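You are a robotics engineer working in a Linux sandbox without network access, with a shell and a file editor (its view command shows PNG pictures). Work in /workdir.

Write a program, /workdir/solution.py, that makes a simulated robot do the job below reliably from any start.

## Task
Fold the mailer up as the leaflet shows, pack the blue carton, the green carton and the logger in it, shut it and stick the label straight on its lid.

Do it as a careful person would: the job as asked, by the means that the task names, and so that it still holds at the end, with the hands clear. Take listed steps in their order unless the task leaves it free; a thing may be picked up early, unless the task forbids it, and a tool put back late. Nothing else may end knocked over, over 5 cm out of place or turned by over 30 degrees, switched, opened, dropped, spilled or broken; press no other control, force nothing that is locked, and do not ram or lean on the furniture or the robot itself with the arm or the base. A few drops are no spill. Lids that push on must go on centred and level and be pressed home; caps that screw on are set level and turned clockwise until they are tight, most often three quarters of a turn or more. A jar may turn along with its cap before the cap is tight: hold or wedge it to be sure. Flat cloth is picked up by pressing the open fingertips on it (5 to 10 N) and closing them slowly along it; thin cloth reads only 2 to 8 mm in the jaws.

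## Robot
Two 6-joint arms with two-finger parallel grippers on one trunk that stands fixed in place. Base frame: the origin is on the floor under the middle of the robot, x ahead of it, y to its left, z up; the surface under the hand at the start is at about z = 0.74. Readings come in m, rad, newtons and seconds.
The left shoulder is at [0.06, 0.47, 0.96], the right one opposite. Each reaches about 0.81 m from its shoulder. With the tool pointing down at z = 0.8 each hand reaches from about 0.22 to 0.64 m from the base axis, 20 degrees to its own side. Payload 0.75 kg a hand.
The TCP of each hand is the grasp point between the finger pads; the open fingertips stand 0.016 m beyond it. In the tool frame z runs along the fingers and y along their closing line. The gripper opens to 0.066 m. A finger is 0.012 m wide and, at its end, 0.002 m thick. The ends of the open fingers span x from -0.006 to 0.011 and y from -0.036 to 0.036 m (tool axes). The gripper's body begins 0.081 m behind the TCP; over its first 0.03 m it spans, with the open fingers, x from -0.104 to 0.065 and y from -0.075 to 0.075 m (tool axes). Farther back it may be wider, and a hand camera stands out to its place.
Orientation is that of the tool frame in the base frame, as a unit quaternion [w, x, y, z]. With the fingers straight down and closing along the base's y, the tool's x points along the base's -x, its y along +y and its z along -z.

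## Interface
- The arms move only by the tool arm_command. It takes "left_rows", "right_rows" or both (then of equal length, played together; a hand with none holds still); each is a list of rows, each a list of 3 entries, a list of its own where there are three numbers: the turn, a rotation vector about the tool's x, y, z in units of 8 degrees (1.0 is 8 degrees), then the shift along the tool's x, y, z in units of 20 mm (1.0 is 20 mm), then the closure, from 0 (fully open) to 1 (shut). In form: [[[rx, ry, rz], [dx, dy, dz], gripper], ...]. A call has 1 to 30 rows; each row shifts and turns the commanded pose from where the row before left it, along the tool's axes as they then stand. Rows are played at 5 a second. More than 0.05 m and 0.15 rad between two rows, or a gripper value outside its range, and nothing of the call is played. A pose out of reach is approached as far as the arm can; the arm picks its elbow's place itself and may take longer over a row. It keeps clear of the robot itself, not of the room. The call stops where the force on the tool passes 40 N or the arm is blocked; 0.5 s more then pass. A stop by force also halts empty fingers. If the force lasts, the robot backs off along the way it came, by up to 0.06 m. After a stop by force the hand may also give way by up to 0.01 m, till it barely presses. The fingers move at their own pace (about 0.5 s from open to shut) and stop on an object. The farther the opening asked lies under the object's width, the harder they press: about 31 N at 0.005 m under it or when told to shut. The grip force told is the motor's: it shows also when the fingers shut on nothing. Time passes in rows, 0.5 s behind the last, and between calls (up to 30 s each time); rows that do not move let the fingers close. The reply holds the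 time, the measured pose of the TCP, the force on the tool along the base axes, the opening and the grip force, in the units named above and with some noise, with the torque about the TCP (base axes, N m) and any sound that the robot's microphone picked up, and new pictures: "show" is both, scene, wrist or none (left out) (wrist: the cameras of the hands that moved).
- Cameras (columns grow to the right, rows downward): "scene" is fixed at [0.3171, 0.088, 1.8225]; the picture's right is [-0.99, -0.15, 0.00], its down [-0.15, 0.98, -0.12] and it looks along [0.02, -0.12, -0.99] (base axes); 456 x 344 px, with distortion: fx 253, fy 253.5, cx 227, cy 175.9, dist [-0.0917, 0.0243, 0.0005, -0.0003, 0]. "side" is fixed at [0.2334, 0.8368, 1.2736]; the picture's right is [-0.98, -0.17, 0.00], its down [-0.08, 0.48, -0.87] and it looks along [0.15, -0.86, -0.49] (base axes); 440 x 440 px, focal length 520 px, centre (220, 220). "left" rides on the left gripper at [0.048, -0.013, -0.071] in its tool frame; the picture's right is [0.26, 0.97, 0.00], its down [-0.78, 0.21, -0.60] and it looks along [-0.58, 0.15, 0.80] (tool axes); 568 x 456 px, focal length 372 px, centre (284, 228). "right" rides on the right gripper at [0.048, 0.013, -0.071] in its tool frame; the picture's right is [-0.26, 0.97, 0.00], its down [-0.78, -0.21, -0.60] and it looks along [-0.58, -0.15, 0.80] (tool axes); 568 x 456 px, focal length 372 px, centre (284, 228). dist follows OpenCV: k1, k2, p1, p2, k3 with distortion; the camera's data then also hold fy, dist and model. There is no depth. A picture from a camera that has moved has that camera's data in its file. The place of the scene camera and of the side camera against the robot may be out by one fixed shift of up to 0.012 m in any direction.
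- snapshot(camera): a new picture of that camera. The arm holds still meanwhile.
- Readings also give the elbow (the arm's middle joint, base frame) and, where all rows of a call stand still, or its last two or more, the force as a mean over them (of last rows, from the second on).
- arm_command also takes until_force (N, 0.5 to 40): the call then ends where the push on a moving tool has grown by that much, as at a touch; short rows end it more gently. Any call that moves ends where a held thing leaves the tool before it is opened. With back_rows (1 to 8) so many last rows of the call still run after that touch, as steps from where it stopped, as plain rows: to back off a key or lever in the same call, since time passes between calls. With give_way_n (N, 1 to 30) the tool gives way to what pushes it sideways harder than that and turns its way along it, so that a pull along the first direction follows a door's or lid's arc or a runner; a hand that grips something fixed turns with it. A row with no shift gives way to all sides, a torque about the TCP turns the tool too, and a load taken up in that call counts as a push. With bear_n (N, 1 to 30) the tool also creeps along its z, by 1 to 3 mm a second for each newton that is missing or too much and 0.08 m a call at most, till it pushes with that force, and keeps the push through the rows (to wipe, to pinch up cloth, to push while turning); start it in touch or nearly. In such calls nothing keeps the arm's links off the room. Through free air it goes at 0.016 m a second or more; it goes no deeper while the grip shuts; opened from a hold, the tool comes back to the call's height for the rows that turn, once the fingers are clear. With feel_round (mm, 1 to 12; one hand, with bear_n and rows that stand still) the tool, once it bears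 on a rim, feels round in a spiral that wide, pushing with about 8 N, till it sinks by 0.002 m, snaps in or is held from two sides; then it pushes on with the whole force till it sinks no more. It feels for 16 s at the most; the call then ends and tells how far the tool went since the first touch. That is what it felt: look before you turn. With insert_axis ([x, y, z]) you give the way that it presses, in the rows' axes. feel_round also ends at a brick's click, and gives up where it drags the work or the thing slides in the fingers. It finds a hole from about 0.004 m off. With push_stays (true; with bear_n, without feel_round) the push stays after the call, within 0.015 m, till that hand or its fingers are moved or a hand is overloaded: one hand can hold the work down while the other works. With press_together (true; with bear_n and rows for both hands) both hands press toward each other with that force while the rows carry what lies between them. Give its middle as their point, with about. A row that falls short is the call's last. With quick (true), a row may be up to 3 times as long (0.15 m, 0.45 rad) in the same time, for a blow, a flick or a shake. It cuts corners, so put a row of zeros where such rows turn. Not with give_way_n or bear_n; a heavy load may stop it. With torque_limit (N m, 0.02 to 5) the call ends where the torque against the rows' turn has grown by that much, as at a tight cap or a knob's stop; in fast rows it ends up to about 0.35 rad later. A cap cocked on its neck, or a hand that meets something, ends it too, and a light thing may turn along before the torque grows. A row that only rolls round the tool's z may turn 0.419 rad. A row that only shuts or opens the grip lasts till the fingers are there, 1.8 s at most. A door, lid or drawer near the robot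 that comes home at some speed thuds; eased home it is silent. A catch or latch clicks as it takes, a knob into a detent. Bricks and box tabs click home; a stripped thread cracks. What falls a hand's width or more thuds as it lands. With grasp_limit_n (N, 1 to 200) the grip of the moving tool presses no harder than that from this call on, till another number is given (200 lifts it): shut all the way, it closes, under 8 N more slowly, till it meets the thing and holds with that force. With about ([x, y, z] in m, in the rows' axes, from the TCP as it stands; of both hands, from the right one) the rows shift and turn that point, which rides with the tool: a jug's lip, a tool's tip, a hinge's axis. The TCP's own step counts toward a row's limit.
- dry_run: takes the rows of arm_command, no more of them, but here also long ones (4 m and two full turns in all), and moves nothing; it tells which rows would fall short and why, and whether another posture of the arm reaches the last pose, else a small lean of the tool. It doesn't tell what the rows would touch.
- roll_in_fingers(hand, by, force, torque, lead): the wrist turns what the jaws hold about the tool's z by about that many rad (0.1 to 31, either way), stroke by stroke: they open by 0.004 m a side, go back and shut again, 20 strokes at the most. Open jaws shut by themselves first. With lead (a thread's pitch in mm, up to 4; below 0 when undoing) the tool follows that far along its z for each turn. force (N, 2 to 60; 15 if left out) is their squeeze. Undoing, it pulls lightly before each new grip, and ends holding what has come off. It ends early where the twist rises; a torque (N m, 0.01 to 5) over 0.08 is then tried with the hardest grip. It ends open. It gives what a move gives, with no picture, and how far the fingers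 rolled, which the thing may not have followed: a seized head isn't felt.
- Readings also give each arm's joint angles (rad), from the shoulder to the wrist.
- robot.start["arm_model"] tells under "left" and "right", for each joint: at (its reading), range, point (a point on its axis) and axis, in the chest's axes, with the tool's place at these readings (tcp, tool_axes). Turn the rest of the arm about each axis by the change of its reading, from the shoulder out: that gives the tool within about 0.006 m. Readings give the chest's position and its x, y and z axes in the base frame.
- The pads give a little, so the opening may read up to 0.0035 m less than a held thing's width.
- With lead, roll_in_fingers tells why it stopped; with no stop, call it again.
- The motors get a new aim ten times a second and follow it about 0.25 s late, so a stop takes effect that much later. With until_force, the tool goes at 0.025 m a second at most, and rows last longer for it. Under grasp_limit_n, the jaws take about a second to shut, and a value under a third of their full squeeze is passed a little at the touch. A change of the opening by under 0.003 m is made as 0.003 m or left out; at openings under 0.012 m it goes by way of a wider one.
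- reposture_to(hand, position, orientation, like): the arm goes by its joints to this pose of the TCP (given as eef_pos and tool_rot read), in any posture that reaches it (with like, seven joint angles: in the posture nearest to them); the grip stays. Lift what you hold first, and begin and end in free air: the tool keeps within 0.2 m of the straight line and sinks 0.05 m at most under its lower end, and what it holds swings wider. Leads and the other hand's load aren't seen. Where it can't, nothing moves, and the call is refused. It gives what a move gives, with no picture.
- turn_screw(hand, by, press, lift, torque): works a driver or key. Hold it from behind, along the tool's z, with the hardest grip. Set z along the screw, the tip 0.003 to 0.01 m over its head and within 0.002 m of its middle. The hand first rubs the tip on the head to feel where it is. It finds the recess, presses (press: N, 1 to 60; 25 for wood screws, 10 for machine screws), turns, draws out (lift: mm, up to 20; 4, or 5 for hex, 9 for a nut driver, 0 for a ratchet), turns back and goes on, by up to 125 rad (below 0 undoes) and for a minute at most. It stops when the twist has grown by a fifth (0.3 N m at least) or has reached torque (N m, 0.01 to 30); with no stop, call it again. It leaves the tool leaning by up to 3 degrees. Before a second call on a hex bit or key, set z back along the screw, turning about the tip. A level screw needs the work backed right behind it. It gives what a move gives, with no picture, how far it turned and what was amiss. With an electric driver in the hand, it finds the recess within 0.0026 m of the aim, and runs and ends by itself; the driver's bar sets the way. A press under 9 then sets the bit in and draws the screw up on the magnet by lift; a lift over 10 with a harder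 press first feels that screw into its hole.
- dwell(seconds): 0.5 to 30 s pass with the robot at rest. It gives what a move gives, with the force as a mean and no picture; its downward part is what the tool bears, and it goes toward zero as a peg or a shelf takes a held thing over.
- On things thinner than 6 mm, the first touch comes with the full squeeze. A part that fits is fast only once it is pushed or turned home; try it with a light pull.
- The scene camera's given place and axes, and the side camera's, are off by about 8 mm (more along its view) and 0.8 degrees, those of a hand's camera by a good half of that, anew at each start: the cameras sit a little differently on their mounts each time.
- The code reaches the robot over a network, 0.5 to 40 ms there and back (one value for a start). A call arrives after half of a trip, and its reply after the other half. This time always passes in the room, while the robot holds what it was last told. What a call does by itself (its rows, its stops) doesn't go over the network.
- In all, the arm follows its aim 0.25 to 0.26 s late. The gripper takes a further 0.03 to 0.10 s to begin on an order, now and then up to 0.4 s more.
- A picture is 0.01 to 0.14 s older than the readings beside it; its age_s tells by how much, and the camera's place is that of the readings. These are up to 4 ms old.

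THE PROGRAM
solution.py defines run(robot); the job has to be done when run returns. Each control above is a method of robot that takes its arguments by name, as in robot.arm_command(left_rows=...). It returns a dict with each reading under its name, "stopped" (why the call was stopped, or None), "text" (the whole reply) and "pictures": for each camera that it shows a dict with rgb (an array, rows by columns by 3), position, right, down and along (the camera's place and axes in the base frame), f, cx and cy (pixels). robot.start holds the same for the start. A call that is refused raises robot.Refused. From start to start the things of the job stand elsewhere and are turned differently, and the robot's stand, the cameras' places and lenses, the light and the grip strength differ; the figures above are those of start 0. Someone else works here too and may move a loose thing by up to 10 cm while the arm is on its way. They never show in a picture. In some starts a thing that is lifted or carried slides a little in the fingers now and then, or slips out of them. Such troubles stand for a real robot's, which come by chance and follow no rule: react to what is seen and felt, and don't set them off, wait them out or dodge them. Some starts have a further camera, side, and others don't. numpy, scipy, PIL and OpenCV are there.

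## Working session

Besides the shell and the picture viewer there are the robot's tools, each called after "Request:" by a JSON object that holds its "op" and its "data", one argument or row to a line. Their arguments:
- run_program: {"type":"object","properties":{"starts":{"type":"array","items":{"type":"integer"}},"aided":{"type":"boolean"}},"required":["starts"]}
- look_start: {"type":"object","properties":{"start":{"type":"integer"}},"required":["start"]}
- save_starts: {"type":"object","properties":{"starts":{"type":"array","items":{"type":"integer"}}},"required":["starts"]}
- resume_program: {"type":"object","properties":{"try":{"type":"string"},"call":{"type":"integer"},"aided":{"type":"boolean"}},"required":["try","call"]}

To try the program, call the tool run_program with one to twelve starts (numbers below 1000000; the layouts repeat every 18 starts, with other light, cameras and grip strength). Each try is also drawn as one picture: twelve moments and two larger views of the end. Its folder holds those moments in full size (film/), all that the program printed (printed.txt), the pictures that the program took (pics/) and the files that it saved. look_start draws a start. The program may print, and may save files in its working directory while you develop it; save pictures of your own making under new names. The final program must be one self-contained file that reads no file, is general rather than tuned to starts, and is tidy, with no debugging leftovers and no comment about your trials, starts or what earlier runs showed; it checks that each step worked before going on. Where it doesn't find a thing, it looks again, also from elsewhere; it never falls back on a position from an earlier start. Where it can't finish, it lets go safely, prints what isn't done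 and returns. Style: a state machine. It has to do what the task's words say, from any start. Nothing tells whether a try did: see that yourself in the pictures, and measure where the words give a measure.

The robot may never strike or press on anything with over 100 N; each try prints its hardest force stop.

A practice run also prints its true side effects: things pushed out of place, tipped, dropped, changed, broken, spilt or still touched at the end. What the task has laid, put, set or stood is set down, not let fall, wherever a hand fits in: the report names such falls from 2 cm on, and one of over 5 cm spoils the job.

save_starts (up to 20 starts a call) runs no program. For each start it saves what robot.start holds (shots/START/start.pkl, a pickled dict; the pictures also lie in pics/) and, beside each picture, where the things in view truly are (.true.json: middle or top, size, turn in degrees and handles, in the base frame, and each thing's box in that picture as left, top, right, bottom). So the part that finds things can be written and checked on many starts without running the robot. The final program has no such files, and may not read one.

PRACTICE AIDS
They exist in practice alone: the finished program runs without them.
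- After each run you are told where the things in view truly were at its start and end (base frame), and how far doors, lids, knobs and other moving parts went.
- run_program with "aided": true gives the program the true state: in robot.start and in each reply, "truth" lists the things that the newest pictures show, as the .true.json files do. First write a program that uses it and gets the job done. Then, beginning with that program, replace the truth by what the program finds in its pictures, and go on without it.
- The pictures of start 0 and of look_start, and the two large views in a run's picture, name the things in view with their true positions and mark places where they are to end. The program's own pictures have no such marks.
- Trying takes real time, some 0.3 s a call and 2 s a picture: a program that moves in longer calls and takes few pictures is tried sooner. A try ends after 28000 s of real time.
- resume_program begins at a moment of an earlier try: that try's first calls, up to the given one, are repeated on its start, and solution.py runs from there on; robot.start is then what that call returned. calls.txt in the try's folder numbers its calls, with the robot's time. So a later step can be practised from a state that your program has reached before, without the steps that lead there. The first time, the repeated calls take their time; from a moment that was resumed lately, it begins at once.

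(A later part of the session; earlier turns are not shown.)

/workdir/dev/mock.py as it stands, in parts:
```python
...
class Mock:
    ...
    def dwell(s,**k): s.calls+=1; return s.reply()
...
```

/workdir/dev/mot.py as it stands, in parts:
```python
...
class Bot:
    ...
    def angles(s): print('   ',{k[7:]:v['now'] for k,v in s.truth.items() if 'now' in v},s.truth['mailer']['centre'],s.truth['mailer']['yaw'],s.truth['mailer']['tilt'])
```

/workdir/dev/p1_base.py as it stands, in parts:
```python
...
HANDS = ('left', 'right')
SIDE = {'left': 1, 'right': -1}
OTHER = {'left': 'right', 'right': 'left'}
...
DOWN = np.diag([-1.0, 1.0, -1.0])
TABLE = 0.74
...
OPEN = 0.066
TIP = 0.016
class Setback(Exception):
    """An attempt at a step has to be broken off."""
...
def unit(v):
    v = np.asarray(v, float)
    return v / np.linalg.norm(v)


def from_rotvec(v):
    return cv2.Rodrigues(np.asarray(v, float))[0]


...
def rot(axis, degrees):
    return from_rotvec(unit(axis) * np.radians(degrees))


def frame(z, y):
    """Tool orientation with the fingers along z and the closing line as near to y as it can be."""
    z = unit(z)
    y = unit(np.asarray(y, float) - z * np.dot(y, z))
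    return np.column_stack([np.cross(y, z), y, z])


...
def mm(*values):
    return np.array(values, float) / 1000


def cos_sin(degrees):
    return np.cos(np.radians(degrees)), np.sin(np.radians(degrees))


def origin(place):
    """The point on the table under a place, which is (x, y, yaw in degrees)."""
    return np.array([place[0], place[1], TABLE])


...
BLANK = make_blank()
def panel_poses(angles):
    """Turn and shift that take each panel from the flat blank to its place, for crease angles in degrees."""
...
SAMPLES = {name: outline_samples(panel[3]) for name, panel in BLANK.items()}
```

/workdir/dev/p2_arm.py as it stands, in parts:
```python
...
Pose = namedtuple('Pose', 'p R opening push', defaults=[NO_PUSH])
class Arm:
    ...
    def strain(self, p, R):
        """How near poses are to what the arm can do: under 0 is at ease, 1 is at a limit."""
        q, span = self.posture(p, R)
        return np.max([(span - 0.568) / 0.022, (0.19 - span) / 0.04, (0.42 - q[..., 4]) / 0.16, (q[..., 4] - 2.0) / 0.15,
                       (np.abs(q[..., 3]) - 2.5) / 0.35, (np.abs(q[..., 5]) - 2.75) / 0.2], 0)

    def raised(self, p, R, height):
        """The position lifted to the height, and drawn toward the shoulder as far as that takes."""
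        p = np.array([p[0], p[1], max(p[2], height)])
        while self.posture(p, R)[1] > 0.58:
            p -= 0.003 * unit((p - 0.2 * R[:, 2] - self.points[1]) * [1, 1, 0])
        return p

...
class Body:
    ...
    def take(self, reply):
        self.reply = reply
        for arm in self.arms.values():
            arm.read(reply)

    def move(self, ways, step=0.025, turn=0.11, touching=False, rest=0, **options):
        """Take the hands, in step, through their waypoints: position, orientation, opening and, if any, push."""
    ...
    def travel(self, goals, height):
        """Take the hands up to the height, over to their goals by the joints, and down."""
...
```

View /workdir/v/a.png

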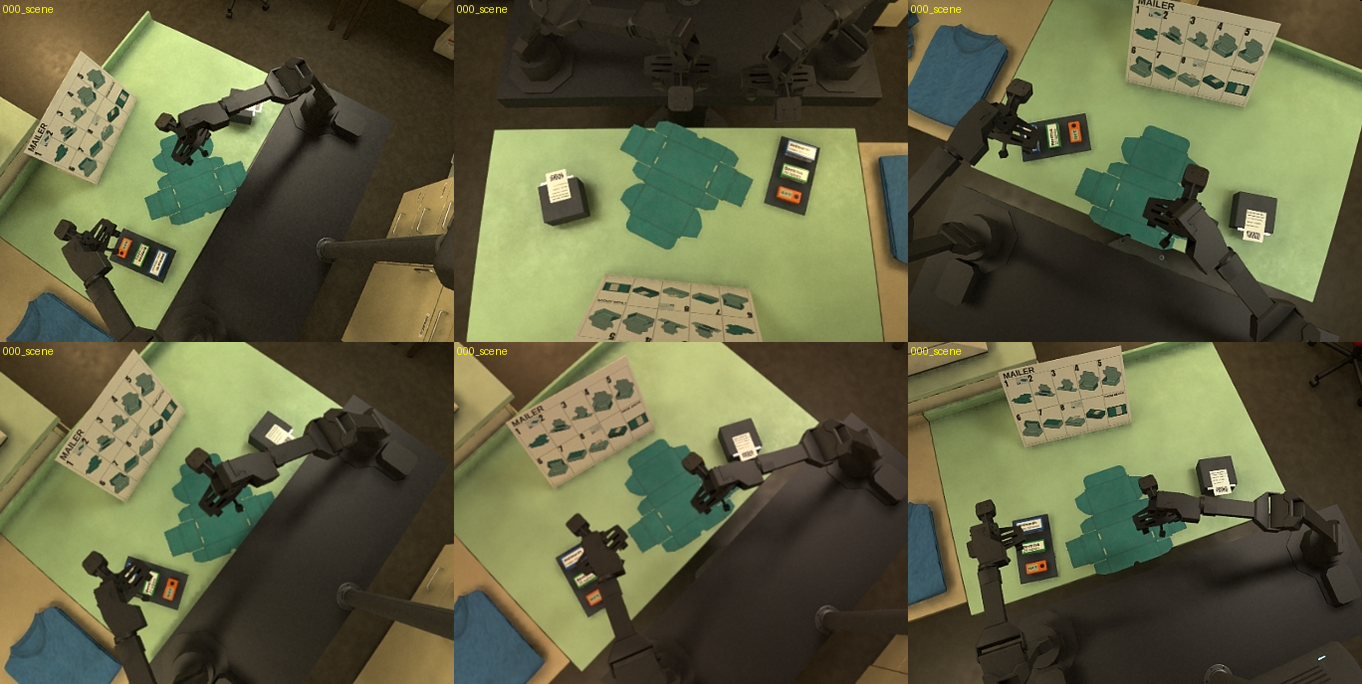

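```bash
cd /workdir; cat > dev/p4_plan.py <<'E'
# ---------------------------------------------------------------- planning

def reach_to(hand, at, tilt, opening=0.0, finger=0, push=(0, 0, 0)):
    """A hand's pose in a thing's frame, from millimetres, degrees and newtons.

    at is the place of one fingertip (finger 1 or -1) or of the middle between them (0). tilt is the lean to
    the hand's own side, the lean toward the robot, the spin about the fingers and, if any, a further swing
    toward the robot. v counts toward the hand's own side, so the same numbers serve both hands.
    """
    mirror = np.diag([1.0, SIDE[hand], 1.0])
    outward, back, spin, swing = (*tilt, 0)[:4]
    R = mirror @ rot(Y, -swing) @ rot(X, -outward) @ rot(Y, -back) @ DOWN @ rot(Z, spin) @ mirror
    tip = mm(2.3, SIDE[hand] * finger * (opening / 2 + 1), TIP * 1000)
    return Pose(mirror @ mm(*at) - R @ tip, R, opening / 1000, mirror @ push)


def placed(pose, place):
    """A pose in the frame of a thing at that place, given in the base frame."""
    R = rot(Z, place[2])
    return Pose(origin(place) + R @ pose.p, R @ pose.R, pose.opening, R @ pose.push)


def shifted(pose, *shift):
    return Pose(pose.p + mm(*shift), pose.R, pose.opening)


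def turned(pose, point, turn):
    return Pose(point + turn @ (pose.p - point), turn @ pose.R, pose.opening, turn @ pose.push)


def hand_points(opening):
    """Points on the fingers, the gripper's body and its two cameras, in the tool frame."""
    def grid(xs, ys, zs):
        return np.stack(np.meshgrid(xs, ys, zs), -1).reshape(-1, 3)

    half = opening * 500
    fingers = [grid(xs, (-half - thick, half + thick), z)
               for xs, thick, z in (((-3, 8), 2, 16), ((-14, 13), 16, -14), ((-26, 20), 32, -50))]
    return np.vstack(fingers + [grid((-35, 20), np.linspace(-75, 75, 7), (-81, -108, -135)),
                                grid((-108, -70), (-25, 25), (-84, -135)), grid(65, (-28, 28), (-71, -111)),
                                grid((-35, 35), (-35, 35), (-180, -230))]) / 1000


def card_points(angles):
    return np.vstack([SAMPLES[name][0][::3] @ R.T + t for name, (R, t) in panel_poses(angles).items()])


class Room:
    """What stands round the mailer: how far a point is from it, and where on the table a step fits in."""

    def __init__(self, arms, taken, label):
        cells = table_cells()
        tall = taken & (np.linalg.norm(cells[..., :2] - label[:2], axis=-1) < 0.14)
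        self.arms = arms
        self.layers = [(TABLE + height, CELL * cv2.distanceTransform((~mask).astype(np.uint8), cv2.DIST_L2, 5))
                       for height, mask in ((0.042, taken), (0.078, tall), (0.13, taken & (cells[..., 0] > 0.62)))]

    def gap(self, points):
        shape = np.array(self.layers[0][1].shape)
        i, j = np.moveaxis(np.clip(np.round((points[..., :2] - FIRST_CELL) / CELL).astype(int), 0, shape - 1), -1, 0)
        stand = np.maximum(points[..., 0] - 0.19, points[..., 2] - 0.84)
        return np.min([stand] + [np.maximum(distance[i, j], points[..., 2] - top) for top, distance in self.layers], 0)

    def cost(self, poses, places, angles=None):
        """For each place, how badly the hands' poses and the mailer fit there: 0 is at ease, 1 is at a limit."""
        places = np.atleast_2d(places)
        turns = Rotation.from_rotvec(np.radians(places[:, 2:]) * Z).as_matrix()
        shifts = np.column_stack([places[:, :2], np.full(len(places), TABLE)])[:, None]

        def spread(points):
            return points @ turns.transpose(0, 2, 1) + shifts

        points = np.vstack([hand_points(pose.opening) @ pose.R.T + pose.p for _, pose in poses])
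        points = points[points[:, 2] < 0.15]
        points = points[np.unique(np.round(points / 0.008), axis=0, return_index=True)[1]]
        costs = [np.zeros(len(places)), (0.02 - self.gap(spread(points)).min(1, initial=1)) / 0.015]
        if angles is not None:
            costs.append((0.018 - self.gap(spread(card_points(angles))).min(1)) / 0.014)
        for hand, arm in self.arms.items():
            own = [pose for name, pose in poses if name == hand]
            if own:
                p, R = np.array([pose.p for pose in own]), np.array([pose.R for pose in own])
                costs.append(arm.strain(spread(p), turns[:, None] @ R).max(1))
        return np.max(costs, 0)

    def best_place(self, poses, place, angles):
        """The place itself if the poses fit there, else the nearest that they fit well."""
        places = np.stack(np.meshgrid(np.arange(0.31, 0.45, 0.01), np.arange(-0.1, 0.17, 0.01), np.arange(-30, 41, 10)), -1).reshape(-1, 3)
        costs = np.concatenate([self.cost(poses, part, angles) for part in np.array_split(places, 12)])
        here = self.cost(poses, place, angles)[0]
        if place[0] > 0.3 and here < max(0.6, costs.min() + 0.25):
            return place
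        way = np.linalg.norm((places - place) / [0.1, 0.1, 60], axis=1)
        return places[np.argmin(4 * costs + 0.4 * way + np.abs(places[:, 2]) / 60)]


E
cat > dev/p5_job.py <<'E'
# ---------------------------------------------------------------- handling

class Hands(Body):
    """Moves in the mailer's frame, one hand holding it down; they can be rehearsed to choose its place."""

    def __init__(self, robot):
        super().__init__(robot)
        self.place = self.room = self.holder = self.rehearsed = None
        self.angles = {name: 0.0 for name in BLANK if name != 'floor'}

    def rehearse(self, act):
        self.rehearsed = []
        act()
        poses, self.rehearsed, self.holder = self.rehearsed, None, None
        return poses

    def drive(self, ways, **options):
        if not self.move(ways, **options):
            raise Setback('a move was stopped')

    def go(self, hand, way, counter=0.7, **options):
        """Take a hand through poses in the mailer's frame, while the holding hand pushes back."""
        if self.rehearsed is not None:
            self.rehearsed += [(hand, pose) for pose in way]
            return
        ways = {hand: way}
        if self.holder and self.holder[0] != hand:
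            other, held = self.holder
            if any(pose.push[:2].any() for pose in way) or self.arms[other].push[:2].any():
                ways[other] = [held._replace(push=held.push - counter * pose.push * [1, 1, 0]) for pose in way]
        self.drive({name: [placed(pose, self.place) for pose in poses] for name, poses in ways.items()}, **options)

    def work(self, hand, way, step=0.006, **options):
        self.go(hand, way, touching=True, step=step, **options)

    def fly(self, goals):
        """Over everything on the table to poses in the base frame."""
        height = max(0.92, TABLE + card_points(self.angles)[:, 2].max() + 0.05)
        if not self.travel(goals, height):
            raise Setback('a move was stopped')

    def hover(self, goals):
        """To poses over the mailer, and a last look at it from there."""
        if self.rehearsed is not None:
            self.rehearsed += goals.items()
            return
        self.fly({hand: placed(pose, self.place) for hand, pose in goals.items()})
        self.confirm()

    def hold(self, hand, pose, force=16):
        self.go(hand, [shifted(pose, 0, 0, 11)])
        pressing = pose._replace(push=pose.push - force * Z)
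        self.work(hand, [shifted(pose, 0, 0, 0), pressing], step=0.004)
        self.keep(hand, pressing)

    def keep(self, hand, pressing):
        self.holder = (hand, pressing)
        self.arms[hand].planted = self.rehearsed is None

    def release(self):
        (hand, held), self.holder = self.holder, None
        self.arms[hand].planted = False
        clear = shifted(held, 0, 0, 12)
        self.work(hand, [shifted(held, 0, 0, 0), clear, clear._replace(p=clear.p - 0.07 * clear.R[:, 2])], step=0.025)

    def wait(self, seconds=6):
        """A bent crease takes its set within a few seconds."""
        if self.rehearsed is None:
            self.take(self.robot.dwell(seconds=seconds))

    def fingertip(self, hand, finger=0):
        """Where a fingertip is, in the terms of reach_to."""
        arm = self.arms[hand]
        p, R = arm.pose()
        tip = p + R @ mm(2.3, SIDE[hand] * finger * (arm.width * 500 + 1), TIP * 1000)
        return 1000 * (tip - origin(self.place)) @ rot(Z, self.place[2]) * [1, SIDE[hand], 1]

    def feel(self, hand, finger, low, high):
        return low if self.rehearsed is not None else np.clip(self.fingertip(hand, finger)[2], low, high)

    def gauge(self, hand, low, high, trouble):
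        """The opening in millimetres, which must lie within the bounds."""
        width = (low + high) / 2 if self.rehearsed is not None else self.arms[hand].width * 1000
        if not low <= width <= high:
            raise Setback(trouble)
        return width

    def back_off(self):
        """Ease off, open the jaws a little and draw both hands back along their fingers."""
        self.holder = None
        ways = {}
        for hand, arm in self.arms.items():
            arm.planted = False
            p, R = arm.pose()
            eased = Pose(p, R, min(OPEN, arm.width + 0.012))
            clear = eased._replace(p=arm.raised(p - 0.04 * R[:, 2], R, p[2] + 0.07)) if p[2] < 0.95 else eased
            ways[hand] = [eased] * 3 + [clear]
        self.move(ways, touching=True, step=0.015, grasp_limit_n=200)

    def bring(self, act):
        """Move the mailer to where the act is within reach and clear of the other things."""
        poses = self.rehearse(act)
        for _ in range(4):
            goal = self.room.best_place(poses, self.place, self.angles)
            if goal is self.place:
                return
            (self.drag if self.angles['front'] > 55 and self.angles['lid'] < 60 else self.slide)(goal)
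            self.inspect()

    def easiest(self, choices, goal):
        """Of several sets of poses, the one that fits best both here and at the goal."""
        return min(choices, key=lambda poses: self.room.cost(list(poses.items()), [self.place, goal]).max())

    def slide(self, goal):
        """Press on the flat blank, or on the shut mailer's side walls, with both hands and slide it."""
        shut = self.angles['lid'] >= 60
        spots = [(0, 91, 57)] if shut else [(u, v, 1) for u in (50, 80, 20, 110, 150) for v in (80, 100, 120) if u < 110 or v < 120]
        choices = [{hand: reach_to(hand, spots[i], (22, 5, 0)) for hand in HANDS} for i in range(len(spots))]
        poses = self.easiest(choices, goal)
        self.hover({hand: shifted(pose, 0, 0, 80) for hand, pose in poses.items()})
        start, force = self.place, 11

        def at(pose, t, height=0, press=0, pull=0):
            here, ahead = (placed(shifted(pose, 0, 0, height), start + (goal - start) * s) for s in (t, t + 0.01))
            return here._replace(push=press * (pull * unit(ahead.p - here.p) - Z))

        self.drive({hand: [at(pose, 0, 11)] for hand, pose in poses.items()})
        self.drive({hand: [at(pose, 0), at(pose, 0, 0, force)] for hand, pose in poses.items()}, step=0.004, touching=True)
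        self.drive({hand: [at(pose, t, 0, force, 0.35) for t in np.linspace(0.1, 1, 10)] for hand, pose in poses.items()},
                   step=0.006, touching=True, rest=2)
        self.place = goal
        self.drive({hand: [at(pose, 1), at(pose, 1, 70)] for hand, pose in poses.items()}, touching=True)

    def drag(self, goal):
        """Pinch the front wall and lead the mailer by it."""
        c, s = cos_sin(self.angles['front'])

        def grip(hand, out, opening=35, lift=0):
            return reach_to(hand, (-54 - out * c, 45, 1.4 + out * s + lift), (8, 90 - self.angles['front'], 90), opening)

        hand, = self.easiest([{hand: grip(hand, 22)} for hand in HANDS], goal)
        self.fly({OTHER[hand]: aside(OTHER[hand])})
        self.hover({hand: grip(hand, 90)})
        self.go(hand, [grip(hand, 22)], step=0.012)
        self.work(hand, [grip(hand, 22, 0)], rest=3)
        self.gauge(hand, 0.7, 6, 'the front wall is not between the fingers')
        self.drive({hand: [placed(grip(hand, 22, 0, 1.5), self.place + (goal - self.place) * t) for t in np.linspace(0, 1, 5)]},
                   step=0.01, rest=2)
        self.place = goal
        self.work(hand, [grip(hand, 22, 0), grip(hand, 22)], rest=2)
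        self.go(hand, [grip(hand, 100)])


def aside(hand):
    """Drawn back over the robot's own stand, out of the scene camera's way."""
    return placed(reach_to(hand, (140, 190, 250), (0, 0, 80), 66), (0, 0, 0))


def lid_point(lid, along, tuck=0, beyond=0, off=0):
    """(u, z) of a point on the lid, or beyond its far crease on the tuck flap, and off its outer face."""
    c, s = cos_sin(lid)
    point = np.array([54 - along * s, 56.3 + along * c])
    c, s = cos_sin(lid + tuck)
    return point + beyond * np.array([-s, c]) + off * np.array([c, s])


class Folding(Hands):
    """The acts that fold the mailer."""

    def pry(self, hand, edge, outward, top, force):
        """Plant one finger on the card, close the other on its edge and tip the hand, so that the panel stays raised."""
        spin, finger = (0, -1) if outward[1] else (90, -outward[0])
        at = (*(np.array(edge) - 63.5 * np.array(outward)), 2)
        level = 2.9 + 0.5 * self.attempt

        def pose(tipped, width=66, order=66, press=18):
            lean = level - tipped
            return reach_to(hand, at, (lean * outward[1], -lean * outward[0], spin), width, finger,
                            (0, 0, -press))._replace(opening=order / 1000)

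        self.hover({hand: shifted(pose(0), 0, 0, 75)})
        self.hold(hand, pose(0, press=0), 18)
        self.holder = None
        self.work(hand, [pose(0, 63, 54)], rest=4, grasp_limit_n=force)
        self.arms[hand].planted = False
        self.work(hand, [pose(t, 63, 54) for t in (0.4, 0.8, 1.2, 1.6, 2)], rest=1)
        width = self.gauge(hand, 56.5, 66.5, 'the finger missed the edge')
        way = [pose(t, width - 7 * (1 - cos_sin(t)[0]), 48) for t in (3, 4, 7, top / 2, top)]
        self.work(hand, way, turn=0.04, rest=15)
        eased = way[-1]._replace(push=way[-1].push / 2)
        opened = eased._replace(opening=OPEN)
        self.work(hand, [eased, opened], rest=1)
        self.work(hand, [shifted(opened, 0, 0, 0), shifted(opened, 0, 0, 70)], step=0.025, grasp_limit_n=200)

    def raise_front(self):
        """Sweep the pried front wall up and past upright with a finger's pad."""
        hand, start = 'left', np.clip(self.angles['front'], 12, 70)
        holder = reach_to('right', (20, 58, 1), (0, 0, 0), 66)

        def pad(u, z, push=(0, 0, 0)):
            return reach_to(hand, (u, 70, z), (25, 7, 90), 66, -1, push)

        def on_edge(angle):
            c, s = cos_sin(angle)
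            return pad(-51 - 54.8 * c, 7 + 54.8 * max(0, s - 0.34) * (0.9 if angle < 50 else 0.8), (5, 0, 2 * (angle > 25)))

        def on_face(angle):
            c, s = cos_sin(angle)
            return pad(-54 - 40 * c - 1.4 * s, 1.4 + 40 * s - 1.4 * c + 3 * (angle > 100), (3 * s, 0, 3 * c))

        self.hover({hand: pad(-118, 90), 'right': shifted(holder, 0, 0, 100)})
        self.hold('right', holder)
        self.go(hand, [pad(-118, 40), pad(-116, 7)])
        self.work(hand, [shifted(on_edge(start), 0, 0, 0)] + [on_edge(a) for a in (start, 32, 42, 55) if a >= start], step=0.004)
        self.work(hand, [on_face(a) for a in (70, 80, 90, 100, 110, 118, 125, 131, 137)])
        self.wait()
        self.go(hand, [pad(-54, 45), pad(-78, 45), pad(-82, 100)])
        self.release()

    def raise_back(self):
        """Carry the lid over by the side edge of its tuck flap; the back wall goes with it."""
        hand, start = 'left', self.angles['back']

        def edge(angle, out=0, push=0):
            radius, v, lean, swing = (np.interp(angle, (0, 8, 25, 60, 90, 120, 142), row) for row in (
                (186, 186, 184, 182, 176, 170, 165), (74, 66, 54, 52, 52, 52, 52),
                (42, 50, 62, 62, 58, 45, 35), (0, 0, 0, -8, -15, -18, -20)))
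            c, s = cos_sin(angle)
            return reach_to(hand, (54 + radius * c, v + out, 1.4 + radius * s), (lean, 0, 0, swing), 66, 1, (0, -push, 0))

        def sweep(*angles):
            self.work(hand, [edge(a, push=np.interp(a, (8, 30), (2, 0))) for a in angles], step=0.015)

        def under(v, z, push=(0, 0, 0)):
            return reach_to(hand, (240, v, z), (42, 0, 0), 66, 1, push)

        beside = reach_to('right', (-10, 185, 1), (10, 0, -90), 66)
        if start < 25:
            floor = reach_to('right', (-5, 30, 1), (15, 0, -90), 30)
            self.hover({hand: under(92, 90), 'right': shifted(floor, 0, 0, 110)})
            self.hold('right', floor)
            self.go(hand, [under(92, 10)])
            self.work(hand, [under(90, 0), under(90, -1, (0, 0, -3))], step=0.002)
            z = self.feel(hand, 1, -4, 3) + 1
            self.work(hand, [under(90, z), under(74, z), under(74, z, (0, -2, 0))], step=0.004)
            sweep(4, 8, 16, 25, 36, 48, 60, 70, 78)
            self.wait(4)
            sweep(66, 54, 42, 30)
            self.release()
            self.go('right', [shifted(floor, 0, -20, 110), shifted(beside, 0, 0, 110)])
        else:
            self.hover({hand: shifted(edge(start - 12, 110), 0, 0, 40), 'right': shifted(beside, 0, 0, 110)})
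            self.go(hand, [edge(start - 12, 70), edge(start - 12)])
        self.hold('right', beside)
        sweep(*(a for a in (40, 50, 60, 70, 80, 90, 100, 110, 120, 130, 141) if a > start - 12))
        self.wait()
        sweep(130, 118, 106, 94, 82, 70, 64)
        self.go(hand, [shifted(edge(64, 138), 0, 0, 20)])
        self.release()

    def fold_ear(self, hand, wall):
        """Push an ear round past its place with a fingertip."""
        back = wall == 'back'
        sign, other = (1 if back else -1), OTHER[hand]
        c, s = cos_sin(self.angles[wall])
        inward, hinge = np.array([-sign * s, 0, c]), np.array([sign * (54 + 24 * c), 92.4, 1.4 + 24 * s])

        def finger(angle, out=0, up=0):
            c, s = cos_sin(angle)
            at = hinge + np.interp(angle, (0, 90, 150), (41, 38, 34)) * (c * Y + s * inward) + \
                np.interp(angle, (0, 90), (2, 6)) * (s * Y - c * inward) + [0, out, up]
            if not back:
                return reach_to(hand, at, (10, np.interp(angle, (0, 60), (-6, 0)), 90), 0, 1)
            tilt = (np.interp(angle, (25, 60, 90), (30, 16, 12)), np.interp(angle, (0, 30, 60, 100), (0, 4, 12, 17)), 90)
            return reach_to(hand, at, tilt, np.interp(angle, (40, 90), (66, 30)), 1)

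        first, peak = (-22, 136) if back else (-50, 132)
        holder = reach_to(other, (-7, 112, 1), (0, 19, 0), 66)
        self.hover({other: shifted(holder, 0, 0, 110), hand: finger(first, 45 if back else 10, 90)})
        self.hold(other, holder)
        self.go(hand, [finger(first, 45, 15), finger(first, 20)] if back else [finger(first, 10)])
        peak += 5 * self.attempt
        self.work(hand, [finger(a) for a in (*range(first, 30, 13), *range(30, peak - 3, 8), peak)], step=0.012)
        self.wait()
        self.work(hand, [finger(a) for a in (120, 105, 90, 75, 58)], step=0.012)
        self.go(hand, [finger(58, 30, 45), finger(58, 35, 80)])
        self.release()

    def raise_side(self, hand):
        """Slip a finger under the pried side flap and lift it."""
        other = OTHER[hand]

        def under(v, z, push=0):
            return reach_to(hand, (-6, v, z), (32, 0, 0), 66, 1, (0, -push, 0))

        def lift(angle):
            c, s = cos_sin(angle)
            radius = np.interp(angle, (0, 20, 60, 90), (107, 106, 98, 95))
            inward, upward = np.interp(angle, (20, 50), (2, 0)), np.interp(angle, (0, 10), (0, 1.4))
            return reach_to(hand, (-6, 95.8 + radius * c + 1.4 * s, radius * s),
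                            (np.interp(angle, (20, 70), (32, 22)), np.interp(angle, (20, 70), (0, 10)), 0),
                            np.interp(angle, (50, 90), (66, 35)), 1, (0, -inward * c - upward * s, upward * c - inward * s))

        holder = reach_to(other, (-10, 45, 1), (0, 3, -90), 40)
        self.hover({other: shifted(holder, 0, 0, 110), hand: under(218, 90)})
        self.hold(other, holder)
        self.go(hand, [under(218, 12)])
        self.work(hand, [under(218, 2), under(204, 2, 1)], step=0.003)
        self.work(hand, [lift(a) for a in (4, 8, 14, 20, 30, 40, 50, 60, 70, 80, 90, 96)])
        self.wait(5)
        self.go(hand, [reach_to(hand, (-6, v, z), (22, 10, 0), 35, 1)
                       for v, z in ((130, 88), (170, 70), (190, 75), (235, 85), (235, 140))], step=0.012)
        self.release()

    def on_ears(self, hand, share, force, v, lift=0):
        """Both fingertips on the upper edges of a side's ears, with the end walls that share of the way to upright."""
        tips = []
        for sign, wall, along in ((-1, 'front', 44), (1, 'back', 35)):
            c, s = cos_sin(self.angles[wall] + (88 - self.angles[wall]) * share)
            height = 37 + (49.6 - along) * 0.596
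            tips.append(np.array([sign * (54 + height * c - along * s), 1.4 + height * s + along * c]))
        (u, z), span = (tips[0] + tips[1]) / 2, tips[1] - tips[0]
        return reach_to(hand, (u, v, z + lift), (20, 0, -90, np.degrees(np.arctan2(span[1], span[0]))),
                        np.linalg.norm(span) - 2, 0, (0, -0.15 * force, -force))

    def hold_wall(self, hand, goals):
        """Hover with one hand over its finished side wall, then hold the mailer down there."""
        holder = reach_to(hand, (-20, 94, 58), (38, 0, 90), 40)
        self.hover({hand: shifted(holder, 0, 16 * SIDE[hand], 72), **goals})
        self.hold(hand, holder, 18)

    def roll_side(self, hand):
        """Stand a side wall up, roll its inner wall over the ears and pinch the two together."""
        other = OTHER[hand]

        def outside(v, z, push=0):
            return reach_to(hand, (-16, v, z), (30, 10, 0), 52, -1, (0, -push, 0))

        def over(angle):
            c, s = cos_sin(angle)
            radius = np.interp(angle, (0, 90, 120, 160), (38, 38, 40, 43))
            v = np.interp(angle, (20, 100), (95.8, 89.2)) - radius * s + 2.4 * c
            z = np.interp(angle, (20, 100), (62, 56)) + radius * c + 2.4 * s
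            lean = np.interp(angle, (70, 90, 120, 150, 160), (30, 25, 10, -4, -10))
            backing = np.interp(angle, (60, 85), (103, 98)) + max(0, -np.tan(np.radians(lean))) * (57 - z)
            opening = np.clip((backing - v) / cos_sin(lean)[0] - 2, 0, 66) if angle > 55 else 52
            push = (0, -3 * max(c, 0) - np.interp(angle, (60, 90, 130), (0, 1.5, 0)), -3 * s - np.interp(angle, (120, 150), (0, 2)))
            return reach_to(hand, (np.interp(angle, (90, 150), (-16, -9)), v, z),
                            (lean, np.interp(angle, (0, 60, 90, 120), (10, 13, 17, 24)), 0), opening, -1, push)

        def pinch(lean, width, force=0):
            c, s = cos_sin(lean)
            return reach_to(hand, (-9, 98.2 - 44 * s, 57 - 44 * c), (lean, 24, 0), width, 1, (0, 0, -force))._replace(opening=0.0)

        if self.rolled(other):
            self.hold_wall(other, {hand: outside(190, 120)})
        else:
            self.hover({other: self.on_ears(other, 0, 0, 99, 70), hand: outside(190, 120)})
            self.go(other, [self.on_ears(other, 0, 0, 99, 8)])
            way = [self.on_ears(other, *row) for row in ((0, 3, 99), (0, 4, 86), (0.1, 10, 86), (0.4, 15, 86), (0.8, 18, 86), (1, 18, 86))]
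            self.work(other, way, step=0.003)
            self.keep(other, way[-1])
        self.go(hand, [outside(190, 100), outside(185, 62)])
        self.work(hand, [outside(150, 90), outside(125, 94, 2)], step=0.008)
        self.work(hand, [over(a) for a in (0, 15, 30, 45, *range(60, 161, 10))], counter=0.6)
        self.work(hand, [pinch(-10, 12)], rest=4, turn=0.04)
        self.work(hand, [pinch(-10, 9, 12), pinch(-14, 9, 16)], rest=2, turn=0.04)
        opened = pinch(-14, 9)._replace(opening=0.03)
        self.work(hand, [pinch(-14, 9), opened], rest=2)
        self.go(hand, [opened._replace(p=opened.p - 0.07 * opened.R[:, 2])])
        self.release()

    def rolled(self, hand):
        return self.angles[hand + ' outer'] > 80 and self.angles[hand + ' top'] + self.angles[hand + ' inner'] > 165

    def lock_side(self, hand):
        """Press on a rolled wall's top till its tabs click into the floor."""
        def top(z, force=0):
            return reach_to(hand, (-12, 91, z), (10, 10, 90), 0, 0, (0, 0, -force))

        self.hover({hand: top(110)})
        self.go(hand, [top(67)])
        self.work(hand, [top(58), top(58, 22)], step=0.003, rest=2)
        self.work(hand, [top(58), top(120)], step=0.025)

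    def fold_wing(self, hand):
        """Pinch a wing of the upright lid and turn it about its crease."""
        name = hand + ' wing'
        R, t = panel_poses({**self.angles, name: 0})['lid']
        hinge, axis = R @ BLANK[name][1] + t, R @ BLANK[name][2]
        lid = self.angles['back'] + self.angles['lid'] - 90

        def grip(angle, opening=0, up=0):
            u, z = lid_point(lid, 68 + up)
            return turned(reach_to(hand, (u, 113.4, z), (12, 0, 90, lid), opening), hinge, rot(axis, angle))

        start = np.clip(self.angles[name], 0, 90)
        self.hold_wall(OTHER[hand], {hand: grip(start, 40, 60)})
        self.go(hand, [grip(start, 40)], step=0.015)
        self.work(hand, [grip(start)], rest=3)
        self.gauge(hand, 0.7, 6, 'the wing is not between the fingers')
        self.work(hand, [grip(a) for a in np.linspace(start, 152 + 4 * self.attempt, 11)], step=0.025)
        self.wait()
        self.work(hand, [grip(a) for a in (130, 115, 100, 84)] + [grip(84, 25)], step=0.025, rest=2)
        self.go(hand, [grip(84, 25, 60)])
        self.release()

    def fold_tuck(self):
        """Pinch the tuck flap and bend it over, while the lid leans back to make room for the hand."""
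        hand = 'left'

        def grip(lid, tuck, opening=0, beyond=22, push=0):
            u, z = lid_point(lid, 105.4, tuck, beyond)
            return reach_to(hand, (u, 25, z), (18, 0, 90, lid + tuck), opening, 0, (push, 0, 0))

        lid, tuck = self.angles['back'] + self.angles['lid'] - 90, self.angles['tuck']
        self.hold_wall('right', {hand: grip(lid, tuck, 44, 80)})
        self.go(hand, [grip(lid, tuck, 44)], step=0.015)
        self.work(hand, [grip(lid, tuck)], rest=3)
        self.gauge(hand, 0.7, 6, 'the tuck flap is not between the fingers')
        self.work(hand, [grip(lid + (-33 - lid) * t ** 1.2, tuck + (96 - tuck) * t, push=min(4, 8 * t))
                         for t in np.linspace(0, 1, 7)[1:]], step=0.012)
        self.wait()
        self.work(hand, [grip(-25, 80), grip(-12, 54), grip(-12, 54, 25)], step=0.015, rest=2)
        self.go(hand, [grip(-12, 54, 25, 75)])
        self.release()

    def shut_lid(self):
        """Lead the lid down with a finger on the tuck flap, squeeze the flap in behind the front wall, and press the lid home."""
        hand = 'left'

        def astride(lid, tuck, on_tuck=0, on_lid=0, squeeze=True, off=0):
            near, far = lid_point(lid, 105.4, tuck, 33, 1.4 + off), lid_point(lid, 80, off=1.4)
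            span = far - near
            push = -on_tuck * np.array(cos_sin(lid + tuck)) - on_lid * np.array(cos_sin(lid))
            swing, opening = (np.degrees(np.arctan2(span[1], span[0])), np.linalg.norm(span) - 2) if squeeze else (0, 55)
            return reach_to(hand, (near[0], 25, near[1]), (10, 0, 90, swing), opening, -1, (push[0], 0, push[1]))

        def on_lid(lid, swing, force, off=0):
            (u, z), (c, s) = lid_point(lid, 80, off=1.4 + off), cos_sin(lid)
            return reach_to(hand, (u, 25, z), (10, 0, 90, swing), 50, 1, (-force * c, 0, -force * s))

        lid, tuck = self.angles['back'] + self.angles['lid'] - 90, np.clip(self.angles['tuck'], 45, 80)
        self.hold_wall('right', {hand: astride(lid, tuck, squeeze=False, off=35)})
        self.go(hand, [astride(lid, tuck, squeeze=False, off=8)])
        self.work(hand, [astride(lid + (52 - lid) * t, tuck + (max(tuck, 66) - tuck) * t, 3, squeeze=False)
                         for t in np.linspace(0.2, 1, 5)], step=0.007)
        self.work(hand, [astride(*row) for row in ((52, 72, 4), (52, 80, 5), (52, 90, 5, 1), (53, 102, 6, 2), (55, 114, 6, 3),
                                                   (59, 114, 6, 3), (63, 113, 6, 3), (68, 110, 6, 3))], step=0.005, rest=2)
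        self.work(hand, [on_lid(*row) for row in ((68, 38, 3), (68, 10, 3), (75, 5, 4), (83, 0, 4), (90, 0, 5), (91, 0, 8))], step=0.005)
        self.wait()
        self.work(hand, [on_lid(90, 0, 0), on_lid(90, 0, 0, 80)], step=0.02)
        self.release()


E
```

```text
(no output)
```

```bash
cd /workdir; ls; ls dev; wc -l dev/p*.py
```

```text
ck.sh
dev
mk.sh
mkx.sh
pics
runs
shots
solution.py
start0
v
base.py
cal.py
cam.py
chk.py
crop.py
devjob.py
e1.py
e10.py
e11.py
e12.py
e13.py
e14.py
e15.py
e16.py
e17.py
e18.py
e19.py
e2.py
e20.py
e21.py
e22.py
e23.py
e24.py
e25.py
e26.py
e27.py
e28.py
e29.py
e3.py
e30.py
e31.py
e32.py
e33.py
e34.py
e35.py
e36.py
e37.py
e38.py
e39.py
e4.py
e40.py
e41.py
e5.py
e6.py
e7.py
e8.py
e9.py
exp0.py
exp1.py
exp2.py
fit.py
mock.py
model.py
mont.py
mot.py
p1_base.py
p1_old.py
p2_arm.py
p2_old.py
p3_old.py
p3_see.py
p4_plan.py
p5_job.py
t1.py
t10.py
t11.py
t12.py
t13.py
t14.py
t15.py
t16.py
t17.py
t18.py
t19.py
t2.py
t20.py
t21.py
t22.py
t23.py
t24.py
t25.py
t26.py
t27.py
t3.py
t4.py
t5.py
t6.py
t7.py
t8.py
t9.py
util.py
  139 dev/p1_base.py
  124 dev/p1_old.py
  236 dev/p2_arm.py
  189 dev/p2_old.py
  256 dev/p3_old.py
  256 dev/p3_see.py
   96 dev/p4_plan.py
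  455 dev/p5_job.py
 1751 total
```

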